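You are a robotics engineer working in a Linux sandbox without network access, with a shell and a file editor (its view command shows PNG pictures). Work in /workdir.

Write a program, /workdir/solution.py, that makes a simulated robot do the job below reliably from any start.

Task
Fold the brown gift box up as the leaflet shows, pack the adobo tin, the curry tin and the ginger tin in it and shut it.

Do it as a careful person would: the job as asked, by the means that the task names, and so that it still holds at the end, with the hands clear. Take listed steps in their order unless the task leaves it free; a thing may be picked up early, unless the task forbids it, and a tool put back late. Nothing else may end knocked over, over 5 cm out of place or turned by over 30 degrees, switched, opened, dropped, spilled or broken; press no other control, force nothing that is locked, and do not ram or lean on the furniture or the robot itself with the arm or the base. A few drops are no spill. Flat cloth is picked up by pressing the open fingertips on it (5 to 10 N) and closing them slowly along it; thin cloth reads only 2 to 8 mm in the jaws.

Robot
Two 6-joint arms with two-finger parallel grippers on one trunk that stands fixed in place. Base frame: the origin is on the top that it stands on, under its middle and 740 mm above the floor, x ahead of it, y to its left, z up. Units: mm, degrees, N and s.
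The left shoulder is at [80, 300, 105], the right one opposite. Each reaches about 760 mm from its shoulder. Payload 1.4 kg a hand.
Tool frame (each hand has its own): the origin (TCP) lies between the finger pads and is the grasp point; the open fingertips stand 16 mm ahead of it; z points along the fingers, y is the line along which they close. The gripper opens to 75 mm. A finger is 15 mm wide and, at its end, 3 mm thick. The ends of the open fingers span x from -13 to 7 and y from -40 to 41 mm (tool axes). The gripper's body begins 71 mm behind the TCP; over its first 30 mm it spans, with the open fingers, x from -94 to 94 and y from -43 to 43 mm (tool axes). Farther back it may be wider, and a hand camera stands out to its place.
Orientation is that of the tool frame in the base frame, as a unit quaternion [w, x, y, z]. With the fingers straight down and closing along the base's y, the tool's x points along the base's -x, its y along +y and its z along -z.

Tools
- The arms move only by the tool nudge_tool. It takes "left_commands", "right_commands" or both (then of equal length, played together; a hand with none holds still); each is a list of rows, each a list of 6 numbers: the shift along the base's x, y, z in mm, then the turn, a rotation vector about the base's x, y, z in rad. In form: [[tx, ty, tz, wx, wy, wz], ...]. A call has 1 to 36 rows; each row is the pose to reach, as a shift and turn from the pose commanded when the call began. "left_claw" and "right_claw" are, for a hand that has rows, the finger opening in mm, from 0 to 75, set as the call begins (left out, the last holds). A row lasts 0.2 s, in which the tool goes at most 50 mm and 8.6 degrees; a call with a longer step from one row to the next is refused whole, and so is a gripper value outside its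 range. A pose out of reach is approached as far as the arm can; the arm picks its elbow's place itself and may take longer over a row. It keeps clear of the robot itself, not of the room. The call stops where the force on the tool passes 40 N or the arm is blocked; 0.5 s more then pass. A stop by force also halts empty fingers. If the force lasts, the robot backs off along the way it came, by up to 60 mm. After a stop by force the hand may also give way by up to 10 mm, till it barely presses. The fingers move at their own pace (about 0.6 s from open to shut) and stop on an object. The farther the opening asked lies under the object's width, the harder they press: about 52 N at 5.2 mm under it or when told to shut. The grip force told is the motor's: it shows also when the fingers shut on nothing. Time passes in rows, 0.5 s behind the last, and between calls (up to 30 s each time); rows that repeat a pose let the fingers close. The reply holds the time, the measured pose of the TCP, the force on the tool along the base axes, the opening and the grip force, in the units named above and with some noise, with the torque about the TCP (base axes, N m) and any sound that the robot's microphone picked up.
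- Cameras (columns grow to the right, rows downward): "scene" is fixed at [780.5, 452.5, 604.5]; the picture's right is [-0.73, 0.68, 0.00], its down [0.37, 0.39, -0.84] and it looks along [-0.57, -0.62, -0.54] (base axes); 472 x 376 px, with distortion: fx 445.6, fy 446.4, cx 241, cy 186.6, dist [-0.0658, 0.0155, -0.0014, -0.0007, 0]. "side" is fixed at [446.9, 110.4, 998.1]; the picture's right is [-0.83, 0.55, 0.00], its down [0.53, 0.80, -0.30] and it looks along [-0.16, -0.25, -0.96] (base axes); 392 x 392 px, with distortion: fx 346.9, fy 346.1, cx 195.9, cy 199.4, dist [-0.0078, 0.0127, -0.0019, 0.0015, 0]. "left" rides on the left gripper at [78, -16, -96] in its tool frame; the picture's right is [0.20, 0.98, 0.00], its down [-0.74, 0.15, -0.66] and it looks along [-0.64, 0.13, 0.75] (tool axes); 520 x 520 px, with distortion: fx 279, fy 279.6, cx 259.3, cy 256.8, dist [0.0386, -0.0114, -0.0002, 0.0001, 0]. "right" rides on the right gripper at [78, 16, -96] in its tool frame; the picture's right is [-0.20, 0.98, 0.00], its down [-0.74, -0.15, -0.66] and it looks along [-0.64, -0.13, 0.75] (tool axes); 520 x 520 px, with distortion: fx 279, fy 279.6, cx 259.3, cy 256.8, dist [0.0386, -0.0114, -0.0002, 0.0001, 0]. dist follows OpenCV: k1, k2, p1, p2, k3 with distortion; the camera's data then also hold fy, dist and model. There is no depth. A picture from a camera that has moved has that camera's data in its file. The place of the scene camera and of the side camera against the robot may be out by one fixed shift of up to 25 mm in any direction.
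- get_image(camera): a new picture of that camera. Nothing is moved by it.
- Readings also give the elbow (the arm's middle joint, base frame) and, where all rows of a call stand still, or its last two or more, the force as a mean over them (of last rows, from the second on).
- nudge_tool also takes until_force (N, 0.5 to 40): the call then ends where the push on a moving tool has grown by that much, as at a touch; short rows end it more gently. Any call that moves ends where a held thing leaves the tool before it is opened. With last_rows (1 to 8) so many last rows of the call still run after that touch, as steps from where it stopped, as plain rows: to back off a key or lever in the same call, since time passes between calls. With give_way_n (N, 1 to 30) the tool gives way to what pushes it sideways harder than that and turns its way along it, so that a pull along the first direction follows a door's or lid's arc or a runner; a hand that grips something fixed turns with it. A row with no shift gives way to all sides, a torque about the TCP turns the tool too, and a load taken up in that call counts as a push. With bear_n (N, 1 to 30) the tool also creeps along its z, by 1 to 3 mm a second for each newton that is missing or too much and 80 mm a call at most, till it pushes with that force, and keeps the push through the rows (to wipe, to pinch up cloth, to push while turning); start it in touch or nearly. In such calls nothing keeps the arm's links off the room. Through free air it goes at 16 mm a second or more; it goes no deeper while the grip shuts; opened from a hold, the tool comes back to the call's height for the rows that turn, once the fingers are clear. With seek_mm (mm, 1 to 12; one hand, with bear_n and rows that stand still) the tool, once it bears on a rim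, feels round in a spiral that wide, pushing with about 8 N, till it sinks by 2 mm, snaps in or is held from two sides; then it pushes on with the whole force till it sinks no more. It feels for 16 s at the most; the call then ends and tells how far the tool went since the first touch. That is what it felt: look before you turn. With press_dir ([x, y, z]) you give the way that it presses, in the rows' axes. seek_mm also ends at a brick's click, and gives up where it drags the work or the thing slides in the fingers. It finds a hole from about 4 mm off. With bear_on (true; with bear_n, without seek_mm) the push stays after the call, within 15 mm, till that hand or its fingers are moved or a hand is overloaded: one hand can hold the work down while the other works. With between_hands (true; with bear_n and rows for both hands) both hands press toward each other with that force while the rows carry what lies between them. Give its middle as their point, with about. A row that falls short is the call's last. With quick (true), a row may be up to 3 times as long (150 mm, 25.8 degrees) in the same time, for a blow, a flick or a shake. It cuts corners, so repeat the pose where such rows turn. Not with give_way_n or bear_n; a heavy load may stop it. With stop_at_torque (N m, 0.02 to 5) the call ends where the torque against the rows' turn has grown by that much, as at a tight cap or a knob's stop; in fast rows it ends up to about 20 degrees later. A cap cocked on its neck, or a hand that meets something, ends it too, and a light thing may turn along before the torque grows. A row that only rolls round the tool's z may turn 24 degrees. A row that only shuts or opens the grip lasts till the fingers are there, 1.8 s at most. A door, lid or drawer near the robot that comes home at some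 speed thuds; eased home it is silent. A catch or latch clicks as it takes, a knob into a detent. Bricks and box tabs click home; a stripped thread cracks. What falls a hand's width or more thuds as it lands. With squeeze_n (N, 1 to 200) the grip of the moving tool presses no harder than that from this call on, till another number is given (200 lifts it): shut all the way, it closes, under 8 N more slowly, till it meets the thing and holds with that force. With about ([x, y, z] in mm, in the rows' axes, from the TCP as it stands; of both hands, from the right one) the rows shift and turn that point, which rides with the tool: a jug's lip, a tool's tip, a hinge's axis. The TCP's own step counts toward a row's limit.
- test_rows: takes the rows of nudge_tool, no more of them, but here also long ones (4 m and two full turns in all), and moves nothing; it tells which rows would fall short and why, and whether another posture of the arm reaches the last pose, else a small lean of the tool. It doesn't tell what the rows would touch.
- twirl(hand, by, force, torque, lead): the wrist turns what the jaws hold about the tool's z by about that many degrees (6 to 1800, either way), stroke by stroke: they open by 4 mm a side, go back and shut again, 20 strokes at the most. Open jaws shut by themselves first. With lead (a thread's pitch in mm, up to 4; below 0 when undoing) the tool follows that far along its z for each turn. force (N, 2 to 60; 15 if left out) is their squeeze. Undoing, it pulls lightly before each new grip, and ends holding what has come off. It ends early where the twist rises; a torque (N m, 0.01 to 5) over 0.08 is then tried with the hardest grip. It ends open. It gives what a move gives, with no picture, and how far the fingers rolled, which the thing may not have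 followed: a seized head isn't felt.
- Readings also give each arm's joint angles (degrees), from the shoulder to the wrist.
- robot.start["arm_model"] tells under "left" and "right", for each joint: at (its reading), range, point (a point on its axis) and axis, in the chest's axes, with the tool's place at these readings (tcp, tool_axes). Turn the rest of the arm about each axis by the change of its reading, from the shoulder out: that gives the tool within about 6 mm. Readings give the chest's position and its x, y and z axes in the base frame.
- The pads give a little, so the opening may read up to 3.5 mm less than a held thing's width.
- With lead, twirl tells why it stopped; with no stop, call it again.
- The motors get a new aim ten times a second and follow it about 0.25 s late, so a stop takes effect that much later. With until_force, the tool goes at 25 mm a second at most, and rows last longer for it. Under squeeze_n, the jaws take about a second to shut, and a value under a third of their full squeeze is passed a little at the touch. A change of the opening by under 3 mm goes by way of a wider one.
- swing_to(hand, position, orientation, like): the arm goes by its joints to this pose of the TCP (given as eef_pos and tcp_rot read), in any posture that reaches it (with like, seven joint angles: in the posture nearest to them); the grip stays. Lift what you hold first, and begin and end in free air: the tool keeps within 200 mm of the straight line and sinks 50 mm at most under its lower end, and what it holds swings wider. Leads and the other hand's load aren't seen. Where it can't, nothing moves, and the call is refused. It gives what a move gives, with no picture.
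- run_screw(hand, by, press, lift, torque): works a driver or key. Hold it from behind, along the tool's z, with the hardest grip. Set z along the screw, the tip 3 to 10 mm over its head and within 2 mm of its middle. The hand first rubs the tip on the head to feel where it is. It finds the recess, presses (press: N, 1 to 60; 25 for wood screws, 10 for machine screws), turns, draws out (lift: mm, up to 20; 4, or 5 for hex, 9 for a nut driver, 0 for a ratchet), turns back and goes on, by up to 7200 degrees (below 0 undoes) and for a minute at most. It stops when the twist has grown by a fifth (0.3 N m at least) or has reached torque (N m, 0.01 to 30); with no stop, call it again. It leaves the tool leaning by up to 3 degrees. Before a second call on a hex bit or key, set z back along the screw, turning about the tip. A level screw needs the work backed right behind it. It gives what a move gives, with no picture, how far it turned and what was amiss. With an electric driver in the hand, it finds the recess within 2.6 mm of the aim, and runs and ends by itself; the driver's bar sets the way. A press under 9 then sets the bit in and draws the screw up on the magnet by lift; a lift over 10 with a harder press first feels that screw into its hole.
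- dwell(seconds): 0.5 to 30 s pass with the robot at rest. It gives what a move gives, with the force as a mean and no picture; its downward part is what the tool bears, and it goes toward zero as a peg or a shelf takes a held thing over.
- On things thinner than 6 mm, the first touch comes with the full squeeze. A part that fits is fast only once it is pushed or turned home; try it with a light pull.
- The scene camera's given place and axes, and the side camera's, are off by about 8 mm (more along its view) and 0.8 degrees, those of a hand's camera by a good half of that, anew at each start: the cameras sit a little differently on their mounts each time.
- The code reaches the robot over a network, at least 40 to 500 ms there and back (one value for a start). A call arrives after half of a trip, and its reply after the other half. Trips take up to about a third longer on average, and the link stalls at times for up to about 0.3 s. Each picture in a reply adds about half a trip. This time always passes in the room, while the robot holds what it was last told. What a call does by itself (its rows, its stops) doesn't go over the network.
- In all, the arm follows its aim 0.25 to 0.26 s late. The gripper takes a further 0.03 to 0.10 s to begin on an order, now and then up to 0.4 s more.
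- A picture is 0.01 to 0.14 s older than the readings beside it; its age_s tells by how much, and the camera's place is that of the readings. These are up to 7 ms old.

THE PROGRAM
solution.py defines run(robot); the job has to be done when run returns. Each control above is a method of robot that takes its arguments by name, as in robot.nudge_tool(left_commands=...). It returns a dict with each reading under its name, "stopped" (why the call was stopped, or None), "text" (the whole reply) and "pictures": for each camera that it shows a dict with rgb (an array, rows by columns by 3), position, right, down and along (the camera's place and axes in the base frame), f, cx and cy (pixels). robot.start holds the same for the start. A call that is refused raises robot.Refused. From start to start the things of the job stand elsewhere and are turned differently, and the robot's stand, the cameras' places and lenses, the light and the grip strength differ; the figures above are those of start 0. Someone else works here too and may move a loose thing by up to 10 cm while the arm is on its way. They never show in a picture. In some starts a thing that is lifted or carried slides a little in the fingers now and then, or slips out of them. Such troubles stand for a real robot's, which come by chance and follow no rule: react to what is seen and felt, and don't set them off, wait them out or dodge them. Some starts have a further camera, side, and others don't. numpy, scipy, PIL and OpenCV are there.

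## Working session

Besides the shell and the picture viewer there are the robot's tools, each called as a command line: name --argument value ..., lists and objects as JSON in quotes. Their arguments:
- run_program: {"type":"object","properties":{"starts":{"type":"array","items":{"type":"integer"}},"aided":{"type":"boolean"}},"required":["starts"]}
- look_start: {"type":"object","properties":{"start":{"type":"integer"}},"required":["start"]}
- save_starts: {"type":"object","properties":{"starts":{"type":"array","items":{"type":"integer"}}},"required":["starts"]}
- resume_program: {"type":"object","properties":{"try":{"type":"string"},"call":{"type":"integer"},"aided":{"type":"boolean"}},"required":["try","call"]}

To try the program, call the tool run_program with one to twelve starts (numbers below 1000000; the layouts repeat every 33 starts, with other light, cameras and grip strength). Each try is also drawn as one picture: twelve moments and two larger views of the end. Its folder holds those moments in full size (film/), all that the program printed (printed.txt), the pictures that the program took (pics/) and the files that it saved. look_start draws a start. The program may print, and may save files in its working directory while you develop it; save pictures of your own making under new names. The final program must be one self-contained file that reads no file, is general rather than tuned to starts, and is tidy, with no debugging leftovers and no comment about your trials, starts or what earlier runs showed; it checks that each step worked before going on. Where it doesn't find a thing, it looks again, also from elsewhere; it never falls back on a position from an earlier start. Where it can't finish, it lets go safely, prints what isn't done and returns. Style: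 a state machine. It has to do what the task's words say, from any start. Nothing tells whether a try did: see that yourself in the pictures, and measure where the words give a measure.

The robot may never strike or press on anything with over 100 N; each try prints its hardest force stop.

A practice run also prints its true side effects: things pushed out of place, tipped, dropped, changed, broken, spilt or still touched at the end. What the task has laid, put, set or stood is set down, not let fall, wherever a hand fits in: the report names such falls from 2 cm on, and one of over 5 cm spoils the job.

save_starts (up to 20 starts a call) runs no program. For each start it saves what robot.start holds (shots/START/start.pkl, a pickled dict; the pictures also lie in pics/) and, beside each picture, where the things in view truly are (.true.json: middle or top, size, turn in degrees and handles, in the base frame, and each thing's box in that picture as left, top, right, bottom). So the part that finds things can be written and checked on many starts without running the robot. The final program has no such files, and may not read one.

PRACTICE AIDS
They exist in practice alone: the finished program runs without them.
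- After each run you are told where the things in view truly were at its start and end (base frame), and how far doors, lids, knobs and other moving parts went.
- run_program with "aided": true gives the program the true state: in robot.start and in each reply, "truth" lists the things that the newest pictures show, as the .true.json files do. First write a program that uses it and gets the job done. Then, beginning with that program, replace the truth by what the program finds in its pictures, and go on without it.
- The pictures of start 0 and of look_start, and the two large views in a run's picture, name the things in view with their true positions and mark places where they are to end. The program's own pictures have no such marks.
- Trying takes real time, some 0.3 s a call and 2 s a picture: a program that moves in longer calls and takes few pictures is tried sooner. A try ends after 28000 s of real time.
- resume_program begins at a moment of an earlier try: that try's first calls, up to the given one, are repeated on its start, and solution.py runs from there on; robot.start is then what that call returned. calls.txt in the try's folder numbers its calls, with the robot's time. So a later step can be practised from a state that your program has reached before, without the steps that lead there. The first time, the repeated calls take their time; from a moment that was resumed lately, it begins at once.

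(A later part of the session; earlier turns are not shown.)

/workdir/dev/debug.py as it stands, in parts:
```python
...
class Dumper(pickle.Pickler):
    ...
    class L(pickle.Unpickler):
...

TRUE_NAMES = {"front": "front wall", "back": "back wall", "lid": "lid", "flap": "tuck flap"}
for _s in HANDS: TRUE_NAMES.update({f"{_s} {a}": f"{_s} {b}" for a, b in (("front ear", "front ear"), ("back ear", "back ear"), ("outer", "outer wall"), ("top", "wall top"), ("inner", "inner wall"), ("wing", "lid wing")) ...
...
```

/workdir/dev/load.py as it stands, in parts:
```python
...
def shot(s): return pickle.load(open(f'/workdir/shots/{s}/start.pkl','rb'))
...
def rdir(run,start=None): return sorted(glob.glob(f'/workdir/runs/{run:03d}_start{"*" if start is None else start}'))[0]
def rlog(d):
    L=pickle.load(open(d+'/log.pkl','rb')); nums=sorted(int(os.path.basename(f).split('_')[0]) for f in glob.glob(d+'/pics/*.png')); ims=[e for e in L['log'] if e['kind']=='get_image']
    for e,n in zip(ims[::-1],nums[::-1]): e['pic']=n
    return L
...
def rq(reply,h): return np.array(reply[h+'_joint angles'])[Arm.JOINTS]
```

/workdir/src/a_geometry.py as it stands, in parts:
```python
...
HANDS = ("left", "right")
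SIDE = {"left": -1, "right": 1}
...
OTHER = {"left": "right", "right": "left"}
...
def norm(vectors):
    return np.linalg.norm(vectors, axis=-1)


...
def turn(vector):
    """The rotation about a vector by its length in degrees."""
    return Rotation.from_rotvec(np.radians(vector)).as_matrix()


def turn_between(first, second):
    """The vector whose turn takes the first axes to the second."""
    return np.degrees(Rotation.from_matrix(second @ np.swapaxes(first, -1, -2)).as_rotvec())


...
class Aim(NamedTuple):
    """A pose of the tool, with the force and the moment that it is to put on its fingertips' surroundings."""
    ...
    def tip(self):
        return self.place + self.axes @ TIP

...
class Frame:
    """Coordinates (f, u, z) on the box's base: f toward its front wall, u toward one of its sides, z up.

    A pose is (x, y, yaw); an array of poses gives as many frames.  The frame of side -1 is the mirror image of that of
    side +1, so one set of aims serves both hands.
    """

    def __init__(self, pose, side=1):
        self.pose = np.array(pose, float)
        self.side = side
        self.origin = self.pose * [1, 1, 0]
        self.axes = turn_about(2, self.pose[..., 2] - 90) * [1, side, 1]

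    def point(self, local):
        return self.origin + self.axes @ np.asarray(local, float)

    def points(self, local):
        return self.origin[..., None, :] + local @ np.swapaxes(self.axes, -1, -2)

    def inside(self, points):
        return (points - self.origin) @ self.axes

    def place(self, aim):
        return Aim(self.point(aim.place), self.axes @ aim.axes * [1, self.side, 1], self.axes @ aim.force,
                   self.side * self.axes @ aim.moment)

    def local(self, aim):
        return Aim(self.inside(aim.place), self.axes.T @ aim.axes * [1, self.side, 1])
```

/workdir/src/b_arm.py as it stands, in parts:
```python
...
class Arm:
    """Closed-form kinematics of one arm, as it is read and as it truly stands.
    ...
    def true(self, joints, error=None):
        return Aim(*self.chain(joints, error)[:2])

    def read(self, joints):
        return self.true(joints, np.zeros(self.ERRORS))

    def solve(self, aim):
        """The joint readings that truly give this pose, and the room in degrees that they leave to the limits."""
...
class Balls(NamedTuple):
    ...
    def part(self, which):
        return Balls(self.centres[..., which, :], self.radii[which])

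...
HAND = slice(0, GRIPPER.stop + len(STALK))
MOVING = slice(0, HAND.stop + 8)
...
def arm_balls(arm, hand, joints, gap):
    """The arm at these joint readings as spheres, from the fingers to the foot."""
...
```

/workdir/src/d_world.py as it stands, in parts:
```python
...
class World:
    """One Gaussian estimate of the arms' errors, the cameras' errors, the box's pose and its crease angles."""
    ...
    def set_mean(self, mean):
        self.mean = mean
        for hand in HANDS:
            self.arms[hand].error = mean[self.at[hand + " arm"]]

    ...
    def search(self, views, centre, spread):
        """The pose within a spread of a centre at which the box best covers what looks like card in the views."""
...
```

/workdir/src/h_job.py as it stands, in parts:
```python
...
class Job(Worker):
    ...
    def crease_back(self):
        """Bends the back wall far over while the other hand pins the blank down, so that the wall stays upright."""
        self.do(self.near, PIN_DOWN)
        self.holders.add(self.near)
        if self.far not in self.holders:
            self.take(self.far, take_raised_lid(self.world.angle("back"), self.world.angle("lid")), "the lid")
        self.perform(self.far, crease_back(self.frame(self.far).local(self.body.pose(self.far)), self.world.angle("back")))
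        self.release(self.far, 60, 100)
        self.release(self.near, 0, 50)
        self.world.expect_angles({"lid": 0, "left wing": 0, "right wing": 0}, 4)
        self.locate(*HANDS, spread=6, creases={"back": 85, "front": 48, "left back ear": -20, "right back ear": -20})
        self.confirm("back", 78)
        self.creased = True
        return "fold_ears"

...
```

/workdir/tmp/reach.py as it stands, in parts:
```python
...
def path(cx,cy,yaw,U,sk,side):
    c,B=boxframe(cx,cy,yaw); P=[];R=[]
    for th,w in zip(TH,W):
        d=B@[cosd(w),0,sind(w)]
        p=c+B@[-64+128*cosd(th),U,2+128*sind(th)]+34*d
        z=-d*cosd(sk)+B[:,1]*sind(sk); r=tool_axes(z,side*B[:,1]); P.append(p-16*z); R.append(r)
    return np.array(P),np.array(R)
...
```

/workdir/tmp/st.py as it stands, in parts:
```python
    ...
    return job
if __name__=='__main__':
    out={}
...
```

```bash
cd /workdir; export OMP_NUM_THREADS=1; cat > tmp/tr.py <<'E'
"""tr.py run start from to [names] : per call, actual tip vs aim in the box frame"""
exec(open('dev/load.py').read())
run,s,a,b=map(int,sys.argv[1:5]); d=rdir(run,s); L=rlog(d); S=L['start'] if 'arm_model' in L['start'] else shot(s%33)
arms={h:Arm(S['arm_model'][h],np.array(S['chest position'])) for h in HANDS}; w=World(arms)
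for e in L['log']:
    if not a<=e['n']<=b: continue
    w.set_mean(e['mean']); r=e['reply']
    if e['kind']=='get_image': print(e['n'],'pic',e['args']['camera']); continue
    t=f"{e['n']}"+(' dwell' if e['kind']=='dwell' else '')
    for h in HANDS:
        if h+'_commands' in e['args']:
            F=Frame(w.pose,SIDE[h]); p=F.local(arms[h].true(rq(r,h))); g=F.local(arms[h].true(e['sent'][1][h][:6]))
            t+=f" {h[0]} tip{p.tip.round().astype(int)} off{(p.tip-g.tip).round().astype(int)} rot{turn_between(g.axes,p.axes).round().astype(int)} gap{r[h+'_finger_gap']:.1f}"+(f"<{e['args'][h+'_claw']:.0f}" if h+'_claw' in e['args'] else '')
    if 'squeeze_n' in e['args']: t+=f" sq{e['args']['squeeze_n']}"
    print(t,(r['stopped'] or '')[:60],'CLICK'*('click' in r['text']))
E
python3 tmp/tr.py 90 3 239 258; echo; python3 tmp/tr.py 90 24 177 196; echo;python3 tmp/tr.py 90 24 226 240; python3 tmp/tr.py 90 24 296 315; python3 tmp/tr.py 90 24 344 357; ls runs | tail -12
```

```text
239 pic left
240 l tip[-107  168   48] off[ 3 -2 -2] rot[0 0 1] gap0.3<0  
241 pic left
242 l tip[-107  168   49] off[ 3 -2 -1] rot[0 0 0] gap0.3<0  
243 l tip[-65  95  40] off[ 3  5 -8] rot[ 1 -2  0] gap0.3  
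244 l tip[-101  171   45] off[-1  1 -5] rot[0 0 0] gap0.3  
245 l tip[  0 266  51] off[0 1 1] rot[0 0 0] gap0.3<0  
246 pic left
247 r tip[61 68 40] off[0 3 6] rot[1 0 0] gap1.9  
248 l tip[  1 216  11] off[ 1  1 -1] rot[0 0 0] gap0.3  
249 l tip[ -1 209  39] off[-1  4 -5] rot[ 1 -1 -1] gap0.3 r tip[60 61 26] off[-1  1 -2] rot[0 0 0] gap1.9  
250 l tip[  0 110  98] off[ 0 -5  3] rot[-2  0  0] gap0.3  
251 l tip[ -6 127  97] off[ 1 -5  0] rot[-1  0  0] gap60.1<60  
252 l tip[-1 91 67] off[1 6 4] rot[1 0 0] gap60.1  
253 l tip[-1 89 48] off[1 3 5] rot[0 0 0] gap50.1<50  
254 l tip[-1 88 43] off[-1 -2 13] rot[-2  1  0] gap34.1<34  
255 l tip[-2 92 44] off[-2  2 14] rot[-1  1 -1] gap24.6<24 sq200 stopped in row 4 (left hand): the held thing left the tool;  
256 r tip[60 59 28] off[0 0 0] rot[0 0 0] gap1.9 stopped in row 2 (left hand): the held thing left the tool;  
257 r tip[60 59 28] off[0 0 0] rot[0 0 0] gap1.9  
258 r tip[60 59 28] off[0 0 0] rot[0 0 0] gap21.9<22 sq200 stopped in row 3 (left hand): the held thing left the tool;  

177 pic left
178 l tip[-111  173   48] off[-1  3 -2] rot[ 0 -1 -1] gap0.0<0  
179 pic left
180 l tip[-111  172   48] off[-1  2 -2] rot[0 0 0] gap0.0<0  
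181 l tip[-66  93  41] off[ 2  3 -7] rot[ 1 -2  0] gap0.0  
182 l tip[-101  170   45] off[-1  0 -5] rot[0 0 0] gap0.0  
183 l tip[  1 265  51] off[1 0 1] rot[0 0 0] gap0.0<0  
184 pic left
185 r tip[64 63 37] off[-1  0  4] rot[0 0 0] gap2.1  
186 l tip[  2 219   8] off[ 2  4 -4] rot[ 1 -1 -1] gap0.0  
187 l tip[  0 210  39] off[ 0  5 -6] rot[ 1 -1 -1] gap0.0 r tip[64 55 25] off[-2 -3 -1] rot[-1  0  0] gap2.1  
188 l tip[ -2 109 100] off[-2 -6  5] rot[-1  0  0] gap0.0  
189 l tip[ -7 127  99] off[ 1 -5  1] rot[-1  0  0] gap60.0<60  
190 l tip[-2 84 64] off[0 0 1] rot[0 0 0] gap60.0  
191 l tip[-1 85 41] off[ 0 -1 -1] rot[0 0 0] gap50.4<50  
192 l tip[-1 91 37] off[-1  1  7] rot[-1  1  0] gap32.2<34  
193 l tip[-2 94 36] off[-2  4  6] rot[0 1 0] gap27.2<24 sq200 stopped in row 3 (left hand): the held thing left the tool;  
194 r tip[64 54 28] off[0 0 0] rot[0 0 0] gap2.1  
195 r tip[64 54 27] off[0 0 0] rot[0 0 0] gap21.9<22 sq200  
196 r tip[63 82 87] off[-2  1 -3] rot[0 0 0] gap21.9  

226 pic left
227 l tip[-108  171   46] off[ 2  1 -4] rot[0 0 0] gap0.0<0  
228 pic left
229 l tip[-109  170   47] off[ 1  0 -3] rot[0 0 0] gap0.0<0  
230 l tip[-66  95  41] off[ 2  5 -7] rot[ 1 -2  0] gap0.0  
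231 l tip[-101  169   47] off[-1 -1 -3] rot[0 0 0] gap0.0  
232 l tip[ -4 151 100] off[ 3  1 -1] rot[0 0 0] gap59.6<60  
233 pic left
234 l tip[ -5 151 101] off[3 0 0] rot[0 0 0] gap59.6<60  
235 l tip[-3 82 58] off[-1 -2 -5] rot[0 0 0] gap60.1  
236 l tip[-3 83 52] off[-2 -3  9] rot[-1  1  0] gap50.0<50  
237 l tip[ 1 85 26] off[ 1 -5 -4] rot[-1  0  0] gap34.4<34  
238 l tip[ 1 90 24] off[ 1  0 -6] rot[0 0 0] gap23.7<24 sq200 stopped in row 3 (left hand): the held thing left the tool;  
239 r tip[64 62 25] off[0 0 0] rot[0 0 0] gap2.0  
240 r tip[63 62 25] off[0 0 0] rot[0 0 0] gap22.0<22 sq200  
296 l tip[ -4 147 101] off[ 3 -4 -1] rot[0 0 0] gap59.8<60  
297 l tip[-6 77 67] off[-4 -8  4] rot[-2  1  0] gap60.0  
298 l tip[-6 76 65] off[ -5 -10  23] rot[-3  2  0] gap50.4<50  
299 l tip[-6 78 66] off[ -6 -12  36] rot[-4  4  1] gap34.8<34  
300 l tip[-7 79 67] off[ -7 -11  37] rot[-4  4  0] gap24.6<24 sq200  
301 l tip[-8 81 69] off[ -8 -19  33] rot[-6  4  0] gap24.6<24  
302 l tip[-8 87 75] off[ -9 -13  39] rot[-4  5  0] gap0.0<0  
303 l tip[-10  88  78] off[-1  1  4] rot[0 0 0] gap0.0  
304 l tip[-10  88  78] off[-1  1  4] rot[0 0 0] gap24.0<24 sq200  
305 l tip[-11  88  76] off[-12 -12  40] rot[-5  5  0] gap24.0<24  
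306 l tip[-12  88  74] off[-12 -12  38] rot[-5  4  0] gap0.0<0  
307 l tip[-12  88  81] off[0 0 7] rot[0 0 0] gap0.0  
308 l tip[-12  87  83] off[ 0 -1  9] rot[0 1 0] gap23.9<24 sq200  
309 l tip[-10  82  77] off[-10 -18  41] rot[-6  4  0] gap24.3<24  
310 l tip[-10  85  74] off[-10 -15  38] rot[-5  4  0] gap0.1<0  
311 l tip[-11  85  76] off[-1  0  1] rot[0 0 0] gap0.1  
312 l tip[-11  83  78] off[-1 -2  4] rot[-1  1  0] gap24.0<24 sq200  
313 l tip[-12  83  76] off[-12 -17  40] rot[-6  4  0] gap24.1<24  
314 l tip[-12  86  73] off[-12 -14  37] rot[-5  4  0] gap0.0<0  
315 l tip[-13  86  76] off[-1  0  3] rot[0 0 0] gap0.0  
344 pic left
345 l tip[-110  168   50] off[ 0 -2  0] rot[0 0 0] gap0.0<0  
346 pic left
347 l tip[-110  168   51] off[ 0 -2  1] rot[0 0 0] gap0.0<0  
348 l tip[-65  94  44] off[ 3  4 -4] rot[ 1 -2  0] gap0.0  
349 l tip[-101  169   49] off[-1 -1 -1] rot[0 0 0] gap0.0  
350 l tip[ -5 149 103] off[ 3 -2  2] rot[0 0 0] gap59.6<60  
351 pic left
352 l tip[ -5 149 102] off[ 2 -1  1] rot[0 0 0] gap59.6<60  
353 l tip[-4 83 59] off[-2 -2 -4] rot[0 0 0] gap59.8  
354 l tip[-3 81 52] off[-2 -5 10] rot[-1  1  0] gap49.7<50  
355 l tip[ 0 85 27] off[ 0 -5 -3] rot[0 0 0] gap33.4<34  
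356 l tip[ 1 89 26] off[ 1 -2 -4] rot[0 0 0] gap24.1<24 sq200  
357 l tip[-1 90 29] off[ -1 -10  -7] rot[-3  0  1] gap23.9<24 stopped in row 3 (left hand): the held thing left the tool;  
084_start5
084_start6
085_start5
086_start5
087_start5
087_start6
088_start5
089_start5
090_start0
090_start24
090_start3
090_start9
```

```bash
cd /workdir; export OMP_NUM_THREADS=1; python3 tmp/tr.py 90 9 104 124; python3 tmp/tr.py 90 3 142 152; python3 tmp/tr.py 90 24 122 132; python3 - <<'E'
exec(open('dev/load.py').read())
L=rlog(rdir(90,9))['log']
for e in L:
    if 108<=e['n']<=113: print(e['n'],e['reply']['text'][:700].replace('\n',' | '),'\n')
E
```

```text
104 pic side
105 pic scene
106 l tip[ 83 251 179] off[ 0 -1 -1] rot[0 0 0] gap74.6<75  
107 pic left
108 l tip[ 40 215  45] off[0 0 0] rot[0 0 0] gap0.0<0  
109 pic left
110 l tip[ 40 214  44] off[ 0 -1 -1] rot[0 0 0] gap0.0<0  
111 l tip[ 36 208   4] off[ 6 -2  1] rot[ 0 -1  0] gap0.0  
112 r tip[64 91 46] off[-3  1 10] rot[1 5 0] gap2.5 stopped in row 22 (right hand): the arm was blocked; the com 
113 l tip[ 34 208   5] off[0 0 1] rot[0 0 0] gap0.0  
114 l tip[ 35 201   7] off[ 1 -8  3] rot[-2  0  0] gap19.8<20 sq200  
115 l tip[ 54 217  66] off[-2 -2 -2] rot[-1  0  0] gap19.7  
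116 r tip[62 91 48] off[-1  0  0] rot[0 0 0] gap2.3  
117 r tip[64 90 51] off[ 1 -1  3] rot[-1  0  0] gap22.3<22 sq200  
118 r tip[ 80 119  52] off[ -4 -23 -14] rot[ 0 -1  0] gap22.4  
119 r tip[ 78 120  53] off[-2  1  1] rot[ 0  0 -1] gap22.3  
120 r tip[ 80 120  53] off[0 2 1] rot[0 0 0] gap42.3<42 sq200  
121 r tip[ 80 120  53] off[-21 -49 -19] rot[0 0 0] gap42.3  
122 r tip[ 80 120  53] off[0 0 0] rot[0 0 0] gap42.3  
123 r tip[ 80 120  53] off[-1  0  0] rot[0 0 0] gap62.3<62 sq200  
124 r tip[ 80 120  54] off[-23 -50 -19] rot[0 0 0] gap62.3  
142 pic right
143 r tip[ 38 214  45] off[-2 -1  0] rot[0 0 0] gap0.0<0  
144 pic right
145 r tip[ 38 214  45] off[-2 -1  0] rot[0 0 0] gap0.0<0  
146 r tip[ 35 208   5] off[ 5 -2  2] rot[ 0 -1  0] gap0.0  
147 l tip[64 99 68] off[-1  3 29] rot[-4  2  0] gap2.2  
148 dwell  
149 dwell  
150 dwell  
151 l tip[-51  97 133] off[-7  1 -1] rot[ 0  1 -1] gap2.2  
152 l tip[-51  97 133] off[0 0 0] rot[0 0 0] gap2.2  
122 pic right
123 r tip[ 42 214  45] off[ 2 -1  0] rot[0 0 0] gap0.0<0  
124 pic right
125 r tip[ 42 213  45] off[ 2 -2  0] rot[0 0 0] gap0.0<0  
126 r tip[ 34 209   5] off[ 4 -1  2] rot[ 0 -1  0] gap0.0  
127 l tip[69 94 64] off[ 4  1 35] rot[-5  2  0] gap1.8  
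128 dwell  
129 dwell  
130 dwell  
131 l tip[-39  93 130] off[-5  0  0] rot[ 0  1 -1] gap2.2  
132 l tip[-38  92 131] off[1 0 1] rot[0 0 0] gap2.2  
108 clock: 268.8 | left_eef_pos: [355.9, 419.3, 58.4] | left_tcp_rot: [0.212, 0.111, 0.956, -0.168] | left_wrist_force: [0.2, 0.4, 1.7] | left_mean force: [-0.07, 0.16, 1.59] | left_wrist_torque: [0.05, 0.07, -0.04] | left_finger_gap: 0.0 | left_grasp_force: 40.8 | left_joint angles: [-32.6, 11.4, 0.0, 108.6, 52.4, 59.4, -43.6] | left_elbow: [121.5, 338.4, 361.5] | right_eef_pos: [352.3, 94.6, 156.3] | right_tcp_rot: [0.492, -0.497, 0.638, 0.323] | right_wrist_force: [3.1, 1.5, 1.3] | right_mean force: [2.91, 1.12, 2.77] | right_wrist_torque: [-0.16, 0.1, 0.05] | right_finger_gap: 2.3 | right_grasp_force: 52.6 | right_joint angles: [46.8, 6.6, 0.0, 118.8, -15.9, 66.8, -12.6] | right_elbow: [92.0, -262.3, 366.2] | left joints allow a 

109 taken 

110 clock: 270.8 | left_eef_pos: [356.1, 419.1, 58.2] | left_tcp_rot: [0.212, 0.108, 0.956, -0.168] | left_wrist_force: [-0.5, 1.8, 1.5] | left_mean force: [-0.22, 1.35, 1.57] | left_wrist_torque: [0.06, 0.02, -0.05] | left_finger_gap: 0.0 | left_grasp_force: 41.0 | left_joint angles: [-32.5, 11.4, 0.0, 108.7, 52.3, 59.4, -43.4] | left_elbow: [121.5, 338.4, 361.5] | right_eef_pos: [352.2, 94.6, 156.3] | right_tcp_rot: [0.491, -0.498, 0.637, 0.324] | right_wrist_force: [2.8, 0.6, 2.8] | right_mean force: [2.83, 1.31, 2.34] | right_wrist_torque: [-0.11, 0.07, 0.07] | right_finger_gap: 2.3 | right_grasp_force: 53.1 | right_joint angles: [46.8, 6.6, 0.0, 118.9, -15.9, 66.8, -12.6] | right_elbow: [92.0, -262.3, 366.2] | left joints allow 

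111 clock: 273.4 | left_eef_pos: [358.8, 412.6, 19.2] | left_tcp_rot: [0.159, 0.109, 0.968, -0.161] | left_wrist_force: [0.7, 2.9, 19.4] | left_mean force: [0.28, 2.44, 18.76] | left_wrist_torque: [0.1, -0.09, -0.06] | left_finger_gap: 0.0 | left_grasp_force: 40.6 | left_joint angles: [-29.0, 17.4, 0.0, 109.6, 48.6, 64.2, -40.9] | left_elbow: [147.3, 349.2, 357.5] | right_eef_pos: [352.0, 94.6, 156.2] | right_tcp_rot: [0.491, -0.498, 0.637, 0.324] | right_wrist_force: [2.9, 1.4, 1.4] | right_mean force: [2.75, 1.45, 2.05] | right_wrist_torque: [-0.03, 0.09, 0.04] | right_finger_gap: 2.3 | right_grasp_force: 53.3 | right_joint angles: [46.9, 6.6, 0.0, 118.9, -15.9, 66.8, -12.6] | right_elbow: [92.0, -262.3, 366.2] | left joints allow 

112 clock: 279.1 | left_eef_pos: [360.0, 412.3, 19.8] | left_tcp_rot: [0.163, 0.109, 0.967, -0.162] | left_wrist_force: [-0.1, -0.4, 4.3] | left_mean force: [0.27, 2.29, 19.15] | left_wrist_torque: [0.05, -0.06, -0.01] | left_finger_gap: 0.0 | left_grasp_force: 40.9 | left_joint angles: [-29.0, 17.3, 0.0, 109.7, 48.2, 63.9, -40.8] | left_elbow: [148.4, 348.3, 355.4] | right_eef_pos: [232.5, 124.6, 57.9] | right_tcp_rot: [0.678, -0.656, 0.288, -0.164] | right_wrist_force: [0.8, -0.5, 2.4] | right_mean force: [-1.69, 3.0, 19.15] | right_wrist_torque: [-0.3, 0.0, 0.27] | right_finger_gap: 2.5 | right_grasp_force: 53.2 | right_joint angles: [83.3, 37.2, 0.0, 141.1, -86.6, 120.5, -79.0] | right_elbow: [83.4, -118.9, 314.4] | right joints 

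113 clock: 280.5 | left_eef_pos: [360.1, 412.3, 20.2] | left_tcp_rot: [0.163, 0.109, 0.967, -0.162] | left_wrist_force: [0.2, -0.4, 2.4] | left_mean force: [-0.68, -0.09, 2.19] | left_wrist_torque: [0.07, -0.07, -0.04] | left_finger_gap: 0.0 | left_grasp_force: 40.7 | left_joint angles: [-29.0, 17.2, 0.0, 109.7, 48.3, 63.9, -40.8] | left_elbow: [148.4, 348.3, 355.4] | right_eef_pos: [232.8, 124.7, 59.6] | right_tcp_rot: [0.68, -0.654, 0.288, -0.164] | right_wrist_force: [-0.5, 0.3, 1.5] | right_mean force: [0.23, -0.01, 2.03] | right_wrist_torque: [-0.36, 0.04, 0.16] | right_finger_gap: 2.3 | right_grasp_force: 52.9 | right_joint angles: [83.3, 37.2, 0.0, 141.1, -86.9, 120.6, -79.2] | right_elbow: [83.4, -118.9, 314.4] | left joints 
```

View /workdir/runs/090_start9/film.png

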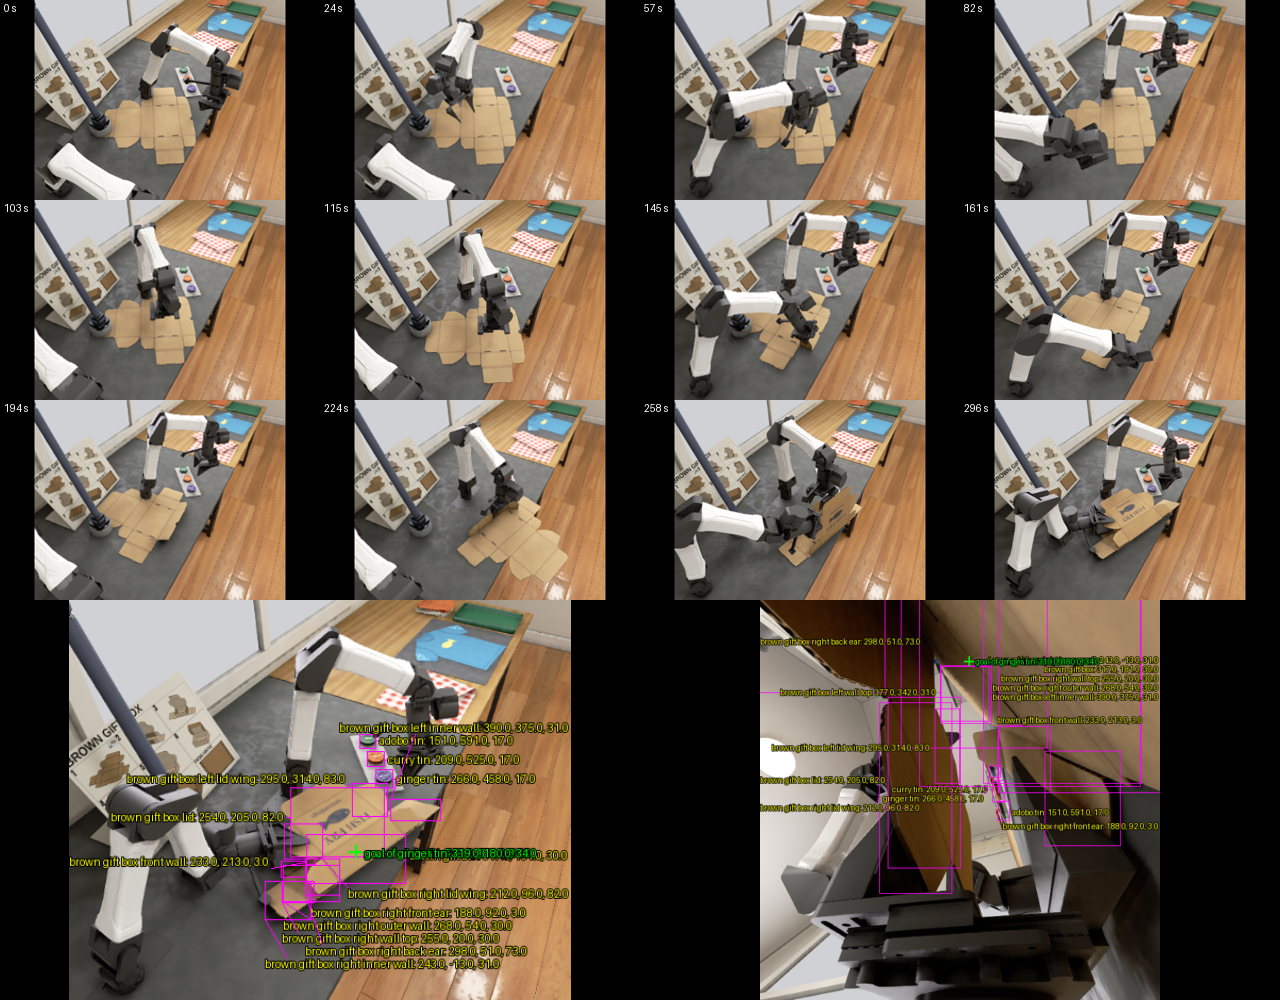

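```bash
cd /workdir; export OMP_NUM_THREADS=1; python3 - <<'E'
exec(open('dev/load.py').read())
def show(s,*ns):
    L=rlog(rdir(90,s))['log']
    for e in L:
        if e['n'] in ns: print(s,e['n'],[len(v) for k,v in e['args'].items() if 'comm' in k],[l for l in e['reply']['text'].split('\n') if ': ' not in l[:25] or 'short' in l],[k for k in e['reply'] if not k.startswith(('left_','right_'))],'\n')
show(0,73,76); show(9,112,118); show(3,255)
E
python3 tmp/tr.py 90 0 62 82; python3 tmp/ko.py 90 0 73; python3 tmp/ko.py 90 9 118
```

```text
0 73 [5] ["left hand out of reach, approached as far as the arm can: row 1 (row 1: the arm would meet the robot's body; short by 11.0 mm and 0.0 degrees)", "left joints allow a turn about the tool's z of: [40.0, 0.0]"] ['stopped', 'text', 'clock', 'left hand out of reach, approached as far as the arm can', "left joints allow a turn about the tool's z of", 'chest position', 'chest axes', 'truth'] 

0 76 [5] ["left hand out of reach, approached as far as the arm can: row 1 (row 1: the arm would meet the robot's body; short by 17.0 mm and 1.0 degrees)", "left joints allow a turn about the tool's z of: [30.0, 0.0]"] ['stopped', 'text', 'clock', 'left hand out of reach, approached as far as the arm can', "left joints allow a turn about the tool's z of", 'chest position', 'chest axes', 'truth'] 

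9 112 [22] ["right joints allow a turn about the tool's z of: [140.0, -20.0]", 'stopped in row 22 (right hand): the arm was blocked; the commanded pose is now the measured one'] ['stopped', 'text', 'clock', "right joints allow a turn about the tool's z of", 'chest position', 'chest axes', 'stops so far', 'stopped in row 22 (right hand)', 'truth'] 

9 118 [5] ["right hand out of reach, approached as far as the arm can: row 2 (row 2: the arm would meet the robot's body; short by 3.0 mm and 1.0 degrees)", "right joints allow a turn about the tool's z of: [150.0, 0.0]"] ['stopped', 'text', 'clock', 'right hand out of reach, approached as far as the arm can', "right joints allow a turn about the tool's z of", 'chest position', 'chest axes', 'stops so far', 'truth'] 

3 255 [4] ["left joints allow a turn about the tool's z of: [180.0, -60.0]", 'stopped in row 4 (left hand): the held thing left the tool; the commanded pose is now the measured one'] ['stopped', 'text', 'clock', "left joints allow a turn about the tool's z of", 'chest position', 'chest axes', 'stopped in row 4 (left hand)', 'truth'] 

62 pic left
63 l tip[  92 -148   49] off[-1 -3 -4] rot[-1  0  0] gap39.7<40  
64 pic side
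65 pic scene
66 pic left
67 l tip[  90 -148   49] off[-2 -2 -3] rot[0 0 0] gap39.7<40  
68 l tip[  89 -112   16] off[0 0 1] rot[0 0 0] gap39.7  
69 l tip[  89 -102   20] off[1 2 1] rot[0 0 0] gap2.1<0  
70 l tip[  59 -101   33] off[0 0 1] rot[ 0 -1  0] gap2.1  
71 l tip[  60 -101   34] off[0 1 2] rot[0 0 0] gap2.1  
72 l tip[  60 -101   34] off[0 1 2] rot[0 0 0] gap30.1<30 sq200  
73 l tip[  52 -103   37] off[ 31   2 -49] rot[0 0 0] gap30.1  
74 l tip[  52 -105   37] off[ 0 -2  0] rot[0 0 0] gap30.1  
75 l tip[  52 -102   42] off[0 1 5] rot[1 0 0] gap49.8<50 sq200  
76 l tip[  50 -102   42] off[ 45   7 -39] rot[1 0 0] gap49.8  
77 l tip[  50 -102   42] off[0 0 0] rot[0 0 0] gap49.8  
78 l tip[  51 -102   43] off[0 0 0] rot[0 0 0] gap70.0<70 sq200  
79 l tip[  51 -102   43] off[ 47   5 -44] rot[0 0 0] gap70.0  
80 l tip[  51 -102   43] off[0 0 0] rot[0 0 0] gap70.0  
81 l tip[  52 -101   45] off[2 1 2] rot[ 0 -1  0] gap74.8<75 sq200  
82 l tip[  51 -100   45] off[ 47   7 -42] rot[ 0 -1  0] gap74.8  
["left hand out of reach, approached as far as the arm can: row 1 (row 1: the arm would meet the robot's body; short by 11.0 mm and 0.0 degrees)"]
left 1 [ 83.  48.  61.  64. 147.  87.] room 24 axis gap 60.0 ball 5 [ 96.  22. 274.] other 25.0 self 274.0
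left 2 [ 85.  49.  57.  71. 147.  91.] room 17 axis gap 49.0 ball 5 [ 85.  17. 274.] other 19.0 self 266.0
["right hand out of reach, approached as far as the arm can: row 2 (row 2: the arm would meet the robot's body; short by 3.0 mm and 1.0 degrees)"]
right 1 [ 86.  33. 145. -84. 125. -77.] room 4 axis gap 41.0 ball -5 [73. -5. 80.] other 139.0 self 173.0
right 2 [ 89.  31. 147. -84. 129. -79.] room 4 axis gap 27.0 ball 0 [67. -3. 80.] other 147.0 self 168.0
right 3 [ 90.  28. 152. -87. 126. -79.] room 1 axis gap 26.0 ball 0 [ 61. -24.  86.] other 162.0 self 154.0
```

```bash
cd /workdir; export OMP_NUM_THREADS=1; python3 tmp/tr.py 90 3 178 192; python3 tmp/tr.py 90 3 222 234;  python3 tmp/tr.py 90 3 33 81 | grep -v pic; python3 - <<'E'
exec(open('dev/load.py').read())
L=rlog(rdir(90,0))['log']
last=None
for e in L:
    T={t['name']:t for t in e['reply'].get('truth') or []}
    if 'curry tin' in T:
        c=T['curry tin']['centre']
        if c!=last: print(e['n'],c,T.get('brown gift box',{}).get('centre'),T.get('brown gift box',{}).get('yaw')); last=c
E
```

```text
178 pic left
179 l tip[-110  197   69] off[ 0  2 -1] rot[0 0 0] gap0.0<0  
180 pic left
181 l tip[-110  196   70] off[0 1 0] rot[0 0 0] gap0.0<0  
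182 l tip[-101  136   34] off[ 4  0 -1] rot[0 0 0] gap0.0  
183 l tip[-30  85  37] off[0 0 2] rot[0 0 0] gap0.0  
184 l tip[ 97 141  87] off[ 2 -1 -3] rot[0 0 0] gap0.0  
185 l tip[23 92 31] off[ 1 -4  3] rot[-1  0  0] gap0.0  
186 l tip[ 10 156  24] off[ 0  1 -4] rot[0 0 0] gap0.0  
187 l tip[ -5 155  26] off[-1  0  1] rot[0 0 0] gap66.3<66  
188 l tip[-3 63 32] off[  1 -12   7] rot[-3  1  1] gap66.2  
189 l tip[-8 46 31] off[-2 -9  6] rot[-2  1  0] gap74.7<75  
190 dwell  
191 l tip[  0 161  35] off[0 1 0] rot[0 0 0] gap30.1<30  
192 pic side
222 pic left
223 l tip[-110  198   67] off[ 0  3 -3] rot[ 0 -1  0] gap0.1<0  
224 pic left
225 l tip[-109  198   66] off[ 1  3 -4] rot[ 0 -1  0] gap0.1<0  
226 l tip[-103  135   36] off[ 2 -1  1] rot[0 0 0] gap0.1  
227 l tip[-28  83  37] off[ 2 -3  2] rot[0 0 0] gap0.1  
228 l tip[ 95 141  88] off[ 0 -1 -2] rot[0 0 0] gap0.1  
229 l tip[22 91 31] off[ 0 -6  3] rot[-1  0  0] gap0.1  
230 l tip[ 10 155  26] off[ 0  0 -2] rot[0 0 0] gap0.1  
231 l tip[ -5 154  25] off[-1 -1  0] rot[0 0 0] gap66.0<66  
232 l tip[-3 61 35] off[  1 -14  10] rot[-3  1  1] gap66.0  
233 l tip[-9 47 33] off[-3 -8  8] rot[-2  1  0] gap74.7<75  
234 dwell  
34 r tip[-16   1  50] off[-1  1  1] rot[0 0 0] gap74.8<75  
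37 r tip[-17   1  12] off[-2  1  0] rot[0 1 0] gap74.8  
38 r tip[-19   1   3] off[-4  1 -1] rot[0 1 0] gap74.9  
39 r tip[108  26   5] off[16 10  1] rot[ 2 -3  1] gap75.1  
40 r tip[107  26   6] off[-2  0  1] rot[0 0 0] gap75.1  
41 r tip[109  26  64] off[ 1  0 -2] rot[0 0 0] gap75.1  
44 r tip[-115   86  129] off[ 2 -1 -2] rot[0 0 0] gap75.1<75  
46 r tip[-16  -1  48] off[-1 -1 -1] rot[0 0 0] gap75.1<75  
49 r tip[-20  -4  10] off[-5 -4 -2] rot[-1  1  0] gap75.1  
50 r tip[-18   0   2] off[-3  0 -2] rot[0 1 0] gap74.7  
51 r tip[-92  30   4] off[-12   6   0] rot[2 2 0] gap75.0  
52 r tip[-90  30   5] off[3 0 1] rot[ 0 -1  0] gap75.0  
53 r tip[-91  28  63] off[ 1 -2 -1] rot[-1  0  0] gap75.0  
56 r tip[ 23 -72  85] off[ 0 -1 -2] rot[0 0 0] gap75.0<75  
58 r tip[-15   1  49] off[1 1 0] rot[0 0 0] gap75.0<75  
61 r tip[-20  -3  12] off[-5 -3  0] rot[-1  1  0] gap75.0  
62 r tip[-19   1   3] off[-4  1 -1] rot[0 0 0] gap75.0  
63 r tip[48 16  5] off[17  9  1] rot[ 2 -3  1] gap75.0  
64 r tip[46 16  6] off[-2  0  1] rot[0 0 0] gap75.0  
65 r tip[48 15 65] off[0 0 0] rot[0 0 0] gap75.0  
68 r tip[-121   44  116] off[0 0 1] rot[0 0 0] gap75.0<75  
70 r tip[-15  -1  49] off[ 0 -1  0] rot[0 0 0] gap75.0<75  
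73 r tip[-19  -4  12] off[-4 -4  0] rot[-1  1  0] gap75.0  
74 r tip[-18   0   2] off[-3  0 -2] rot[0 1 0] gap75.2  
75 r tip[-45  -4   3] off[-17  -2  -1] rot[0 3 0] gap75.1  
76 r tip[-41  -4   5] off[4 1 2] rot[ 0 -1  0] gap75.1  
77 r tip[-42  -6  63] off[ 3 -2  0] rot[0 0 0] gap75.1  
80 r tip[-126   20  118] off[0 0 0] rot[0 0 0] gap75.1<75  
1 [276.0, 170.0, 17.0] [286.0, -243.0, 2.0] 59.0
55 [257.0, 177.0, 17.0] [233.0, -267.0, 2.0] 101.0
```

```bash
cd /workdir; export OMP_NUM_THREADS=1; cat > tmp/ko2.py <<'E'
exec(open('dev/load.py').read())
import re
ok=[];bad=[]
for d in sorted(glob.glob('runs/08[4-9]*')+glob.glob('runs/09*')):
    if not os.path.exists(d+'/log.pkl'): continue
    L=pickle.load(open(d+'/log.pkl','rb')); s=int(d.split('start')[1]); S=L['start'] if 'arm_model' in L['start'] else shot(s%33)
    arms={h:Arm(S['arm_model'][h],np.array(S['chest position'])) for h in HANDS}
    for prev,e in zip(L['log'],L['log'][1:]):
        if e['kind']!='nudge_tool' or not prev['sent'] or prev['reply']['stopped'] or 'short' in prev['reply']['text']: continue
        m=re.search(r'row (\d+): ([^;]*);',e['reply']['text'])
        for h in HANDS:
            if h+'_commands' not in e['args']: continue
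            p=arms[h].read(prev['sent'][0][h]); other=arm_balls(arms[OTHER[h]],OTHER[h],prev['sent'][0][OTHER[h]],40)
            rows=np.array(e['args'][h+'_commands']); q,room=arms[h].solve(Aim(p.place+rows[:,:3],turn(np.degrees(rows[:,3:]))@p.axes))
            b=arm_balls(arms[h],h,q,40).part(MOVING); ax=np.hypot(b.centres[...,0],b.centres[...,1])
            dd=norm(b.centres[:,:,None]-other.centres)-b.radii[:,None]-other.radii
            n=int(m.group(1)) if m else len(rows)+1
            for i in range(min(n,len(rows))):
                k=np.unravel_index(dd[i].argmin(),dd[i].shape)
                (bad if i==n-1 else ok).append((d[5:],e['n'],ax[i],dd[i].min(),k[0]-HAND.stop,k[1]-HAND.stop,m and m.group(2),b.centres[i]))
A=np.array([o[2] for o in ok]); print(len(ok)); print('min axis dist of ok: hand',(A[:,:HAND.stop]-b.radii[:HAND.stop]).min().round(),'links',A[:,HAND.stop:].min(0).round())
print(sorted({(round(o[3]),o[0],o[1],int(o[4]),int(o[5])) for o in ok})[:8])
for o in bad: print(o[0],o[1],o[6],'links',o[2][HAND.stop:].round(),'hand',(o[2]-b.radii)[:HAND.stop].min().round(),'other',round(o[3]),o[4],o[5])
E
python3 tmp/ko2.py
```

```text
12283
min axis dist of ok: hand 30.0 links [ 70.  70.  99. 109. 115. 106. 128. 159.]
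[(1, '088_start5', 354, 1, -14), (12, '084_start5', 112, 1, -25), (12, '084_start5', 113, 1, -25), (13, '088_start5', 354, 0, -16), (14, '084_start5', 112, 1, -25), (14, '084_start5', 114, 1, -25), (14, '084_start6', 87, -21, 1), (15, '084_start5', 112, 1, -25)]
087_start5 134 the arm would meet the robot's body links [ 95. 102. 104. 109. 114. 119. 125. 160.] hand 55.0 other 134 -16 11
087_start6 123 the arm would meet the robot's body links [ 90.  96. 105. 110. 116. 122. 129. 164.] hand 52.0 other 132 -25 11
088_start5 355 the arm would meet the other arm links [342. 382. 329. 289. 259. 240. 236. 242.] hand 225.0 other 1 1 -25
090_start0 73 the arm would meet the robot's body links [211. 260. 204. 151. 111.  98. 122. 156.] hand 173.0 other 25 1 9
090_start0 76 the arm would meet the robot's body links [208. 258. 202. 150. 109.  96. 120. 155.] hand 171.0 other 24 1 9
090_start0 79 the arm would meet the robot's body links [208. 258. 202. 149. 108.  95. 119. 154.] hand 171.0 other 23 1 9
090_start0 82 the arm would meet the robot's body links [208. 258. 202. 149. 108.  95. 119. 154.] hand 171.0 other 23 1 9
090_start9 118 the arm would meet the robot's body links [ 67.  67. 101. 114. 127. 141. 156. 188.] hand 28.0 other 143 -25 11
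090_start9 121 the arm would meet the robot's body links [ 56.  55. 102. 116. 131. 147. 163. 193.] hand 19.0 other 148 -25 11
090_start9 124 the arm would meet the robot's body links [ 55.  54. 101. 116. 131. 147. 163. 193.] hand 18.0 other 148 -25 11
```

```bash
cd /workdir; export OMP_NUM_THREADS=1; cat > tmp/off.py <<'E'
exec(open('dev/load.py').read())
def off(run,s,n):
    L=rlog(rdir(run,s)); S=L['start'] if 'arm_model' in L['start'] else shot(s%33)
    arms={h:Arm(S['arm_model'][h],np.array(S['chest position'])) for h in HANDS}
    e=[e for e in L['log'] if e['n']==n][0]; r=e['reply']
    for h in HANDS:
        if h+'_commands' in e['args']:
            c=e['sent'][0][h]; q=rq(r,h); a,b=arms[h].read(c),arms[h].read(q)
            print(run,s,n,h,'q',q.round(),'cmd-q',(c-q).round(),'mm',norm(a.place-b.place).round(),'deg',norm(turn_between(a.axes,b.axes)).round(),'F',r.get(h+'_mean force'),r[h+'_wrist_force'])
    for e in L['log']:
        if n<=e['n']<=n+3:
            T={t['name'].replace('brown gift box ',''):t for t in e['reply'].get('truth') or []}
            print('   ',e['n'],{k:T[k].get('now',T[k].get('tilt')) for k in ('brown gift box','back wall','lid','front wall','left back ear','right back ear') if k in T})
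if __name__=='__main__':
    a=list(map(int,sys.argv[1:]))
    for i in range(0,len(a),3): off(*a[i:i+3])
E
python3 tmp/off.py 90 9 112 90 3 147 90 24 127; grep -n "crease_back" runs/088_start5/notes.txt; python3 tmp/tr.py 88 5 120 140 | head -12
```

```text
90 9 112 right q [ 83.  37. 141. -87. 120. -79.] cmd-q [-0.  6.  4. 22. -3.  8.] mm 152.0 deg 30.0 F [-1.69, 3.0, 19.15] [0.8, -0.5, 2.4]
    112 {'brown gift box': 1, 'lid': 28.6, 'front wall': 30.2}
    113 {'brown gift box': 1, 'lid': 28.4, 'front wall': 30.5}
    114 {'brown gift box': 1, 'lid': 28.3, 'front wall': 30.7}
    115 {'brown gift box': 1, 'lid': 28.3, 'front wall': 31.2, 'right back ear': -20.5}
90 3 147 left q [ 82.  31. 149. -88. 117. -77.] cmd-q [ 0.  8.  3. 26. -2.  5.] mm 168.0 deg 36.0 F [-3.12, 9.97, 30.74] [-2.9, 9.2, 30.7]
    147 {'brown gift box': 11, 'lid': 23.0, 'left back ear': -3.9}
    148 {'brown gift box': 12, 'lid': 22.1, 'left back ear': -6.1, 'right back ear': -1.3}
    149 {'brown gift box': 12, 'lid': 21.0, 'left back ear': -7.0, 'right back ear': -1.3}
    150 {'brown gift box': 12, 'lid': 20.4, 'left back ear': -7.7, 'right back ear': -2.0}
90 24 127 left q [ 80.  39. 135. -88. 120. -81.] cmd-q [-0.  9.  3. 27. -2.  5.] mm 182.0 deg 37.0 F [-5.18, 10.69, 30.35] [-4.6, 11.1, 31.0]
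    127 {'brown gift box': 16, 'lid': 25.6, 'left back ear': -4.6, 'right back ear': -1.2}
    128 {'brown gift box': 18, 'lid': 21.5, 'left back ear': -7.4, 'right back ear': -1.2}
    129 {'brown gift box': 19, 'lid': 18.5, 'left back ear': -8.2, 'right back ear': -1.3}
    130 {'brown gift box': 19, 'lid': 16.7, 'left back ear': -8.7, 'right back ear': -3.4}
6:== 129 crease_back
120 r tip[-175   82   88] off[ -6   2 -11] rot[ 1 -1 -1] gap74.8  
121 r tip[-194   82   63] off[-3  2 -6] rot[ 1 -1 -1] gap2.2<0  
122 r tip[-62  88 136] off[-11   8  -8] rot[ 1  0 -2] gap2.2  
123 l tip[64  0 21] off[0 0 1] rot[0 0 0] gap2.0  
124 l tip[65  0 20] off[1 0 0] rot[0 0 0] gap59.8<60 sq200  
125 l tip[ 65   2 104] off[ 1  2 -1] rot[0 0 0] gap59.8  
126 pic side
127 pic scene
128 l tip[ 11  69 243] off[-2  1  0] rot[0 0 0] gap74.9<75  
129 pic left
130 l tip[ 39 215  44] off[-1  0 -1] rot[0 0 0] gap0.1<0  
131 pic left
```

```bash
cd /workdir; export OMP_NUM_THREADS=1; cat > tmp/ta.py <<'E'
"""ta.py run start from to names(short) : true angles per call"""
exec(open('dev/load.py').read())
run,s,a,b=map(int,sys.argv[1:5]); L=rlog(rdir(run,s)); want=sys.argv[5:]
last=None
for e in L['log']:
    if a<=e['n']<=b:
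        T={''.join(w[0] for w in t['name'].replace('brown gift box ','').split()):t for t in e['reply'].get('truth') or []}
        row=' '.join(f"{k}={T[k].get('now',T[k].get('tilt')):.0f}" for k in want if k in T)
        if row!=last: print(e['n'],row,end=' | '); last=row
print()
E
python3 tmp/ta.py 90 3 178 197 lfe lbe fw bw bgb; python3 tmp/ta.py 90 3 222 257 lfe lbe fw bw low lwt liw;  python3 tmp/ta.py 90 24 158 194 lfe lbe fw bw low lwt liw; python3 tmp/ta.py 88 5 129 200 rfe rbe fw bw bgb
```

```text
178 lfe=42 fw=89 bw=75 bgb=0 | 179 lbe=-1 fw=89 bw=75 bgb=0 | 182 lbe=-1 fw=88 bw=75 bgb=0 | 183 lfe=42 lbe=115 fw=88 bw=68 bgb=0 | 184 lfe=42 lbe=63 fw=88 bw=68 bgb=0 | 185 lfe=109 lbe=63 fw=88 bw=68 bgb=0 | 186 lfe=58 lbe=63 fw=88 bgb=0 | 188 lfe=141 lbe=145 fw=88 bw=68 bgb=0 | 189 lfe=146 lbe=160 fw=88 bw=66 bgb=0 | 190 lfe=147 lbe=160 fw=88 bw=66 bgb=0 | 191 lfe=70 lbe=96 fw=88 bgb=0 | 194 lfe=70 lbe=96 fw=88 bw=66 bgb=0 | 
222 lfe=71 lbe=96 fw=89 bw=69 | 223 lbe=96 fw=89 bw=69 low=1 lwt=1 liw=0 | 226 lfe=71 lbe=96 fw=89 bw=69 low=1 lwt=1 liw=0 | 227 lfe=71 lbe=113 fw=89 bw=68 low=1 lwt=1 liw=0 | 228 lfe=71 fw=89 bw=68 low=1 lwt=1 liw=0 | 229 lfe=111 lbe=96 fw=89 bw=68 low=1 lwt=1 liw=0 | 230 lfe=87 lbe=96 fw=89 low=1 lwt=1 liw=0 | 232 lfe=144 lbe=143 fw=89 bw=68 low=1 lwt=1 liw=0 | 233 lfe=150 lbe=158 fw=89 bw=68 low=1 lwt=1 | 234 lfe=151 lbe=157 fw=89 bw=68 low=1 lwt=1 | 235 lfe=90 lbe=96 fw=89 low=1 lwt=1 liw=0 | 238 lfe=90 lbe=96 fw=89 bw=68 low=1 lwt=1 | 240 lbe=96 fw=89 bw=68 low=1 lwt=1 liw=0 | 243 lfe=90 lbe=96 fw=90 bw=92 low=1 lwt=1 liw=0 | 244 lbe=96 fw=89 bw=79 low=1 lwt=1 liw=0 | 245 fw=89 bw=79 low=1 lwt=1 liw=0 | 248 lfe=90 fw=89 bw=79 low=1 lwt=1 liw=0 | 249 lfe=90 lbe=96 fw=89 bw=78 low=17 lwt=10 liw=9 | 250 lfe=90 lbe=96 fw=89 low=85 lwt=5 liw=4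 | 251 lfe=90 lbe=96 fw=89 low=89 lwt=5 liw=4 | 252 lfe=90 lbe=98 fw=89 bw=78 low=90 lwt=64 liw=29 | 253 lfe=90 lbe=89 fw=89 bw=79 low=88 lwt=55 liw=73 | 254 lfe=90 lbe=89 fw=89 bw=79 low=88 lwt=51 liw=88 | 255 lfe=90 lbe=89 fw=89 bw=80 low=89 lwt=44 liw=107 | 256 lfe=90 lbe=89 fw=89 bw=80 low=89 lwt=45 liw=107 | 
158 lfe=43 fw=89 bw=76 liw=0 | 159 lbe=-1 fw=89 bw=76 low=1 lwt=0 liw=0 | 162 lfe=43 lbe=-1 fw=89 low=1 lwt=0 liw=0 | 163 lfe=43 lbe=109 fw=89 bw=70 low=1 lwt=0 liw=0 | 164 lfe=43 fw=89 bw=69 low=1 lwt=0 liw=0 | 165 lfe=104 lbe=60 fw=89 bw=69 low=1 lwt=0 liw=0 | 166 lfe=57 lbe=60 fw=89 low=1 lwt=0 liw=0 | 168 lfe=143 lbe=139 fw=89 bw=69 low=1 lwt=0 liw=0 | 169 lfe=151 lbe=155 fw=89 bw=68 low=1 lwt=0 | 170 lfe=152 lbe=154 fw=89 bw=68 low=1 lwt=0 | 171 lfe=91 lbe=92 fw=89 low=1 lwt=0 liw=0 | 174 lfe=91 lbe=92 fw=89 bw=69 low=1 lwt=0 | 176 lfe=91 fw=89 bw=69 liw=0 | 178 lbe=92 fw=89 bw=69 low=1 lwt=0 liw=0 | 181 lfe=91 lbe=92 fw=88 bw=92 low=1 lwt=0 liw=0 | 182 lbe=92 fw=88 bw=80 low=1 lwt=0 liw=0 | 183 lfe=91 fw=88 bw=80 low=1 lwt=0 liw=0 | 185 lfe=91 fw=89 bw=80 low=1 lwt=0 liw=0 | 186 lfe=91 lbe=92 fw=89 bw=80 low=-1 lwt=0 liw=0 | 187 lfe=91 lbe=92 fw=89 bw=79 low=19 lwt=10 liw=10 | 188 lfe=91 lbe=92 fw=89 low=87 lwt=5 liw=4 | 189 lfe=91 lbe=92 fw=89 low=90 lwt=5 liw=5 | 190 lfe=91 lbe=98 fw=90 bw=79 low=90 lwt=68 liw=27 | 191 lfe=91 lbe=91 fw=90 bw=80 low=89 lwt=59 liw=69 | 192 lfe=91 lbe=89 fw=90 bw=80 low=89 lwt=54 liw=93 | 193 lfe=91 lbe=89 fw=90 bw=81 low=89 lwt=53 liw=101 | 194 lfe=91 lbe=89 fw=90 bw=81 low=89 lwt=53 liw=104 | 
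129 rfe=48 rbe=1 fw=54 bw=87 bgb=0 | 130 rbe=1 bw=87 bgb=0 | 134 rfe=49 rbe=-6 bgb=21 | 135 rfe=47 rbe=-8 bgb=23 | 136 rfe=46 rbe=-9 bgb=23 | 137 rfe=44 rbe=-9 bgb=23 | 138 rfe=42 rbe=-1 bgb=1 | 140 rfe=42 rbe=-1 bgb=0 | 147 rfe=42 rbe=-1 fw=54 bw=82 bgb=0 | 152 rfe=42 fw=54 bw=82 bgb=0 | 158 rfe=42 fw=88 bw=79 bgb=2 | 159 rfe=42 fw=86 bw=78 bgb=3 | 160 rfe=42 fw=89 bw=78 bgb=0 | 166 rbe=-1 fw=89 bw=78 bgb=0 | 169 rfe=42 rbe=-1 fw=89 bgb=0 | 170 rfe=42 rbe=110 fw=89 bw=72 bgb=0 | 171 rfe=42 fw=89 bw=72 bgb=0 | 172 rfe=110 rbe=60 fw=89 bw=72 bgb=0 | 173 rfe=59 rbe=60 fw=89 bgb=0 | 175 rfe=146 rbe=139 fw=89 bw=71 bgb=0 | 176 rfe=154 rbe=154 fw=89 bw=71 bgb=0 | 177 rfe=155 rbe=153 fw=89 bw=71 bgb=0 | 178 rfe=93 rbe=92 fw=89 bgb=0 | 183 rbe=92 fw=89 bw=71 bgb=0 | 186 rfe=93 rbe=92 fw=89 bw=92 bgb=0 | 187 rbe=92 fw=88 bw=82 bgb=0 | 188 rfe=93 fw=88 bw=82 bgb=0 | 190 rfe=93 fw=89 bw=82 bgb=6 | 191 rfe=93 rbe=92 fw=88 bw=82 bgb=6 | 192 rfe=93 rbe=92 fw=89 bw=81 bgb=0 | 193 rfe=93 rbe=92 fw=89 bgb=0 | 195 rfe=93 rbe=94 fw=89 bw=82 bgb=0 | 196 rfe=93 rbe=89 fw=89 bw=83 bgb=0 | 197 rfe=92 rbe=89 fw=89 bw=84 bgb=0 | 198 rfe=90 rbe=90 fw=89 bw=85 bgb=0 | 199 rfe=90 rbe=89 fw=89 bw=85 bgb=0 | 200 rfe=90 rbe=90 fw=89 bw=84 bgb=0 | 
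```

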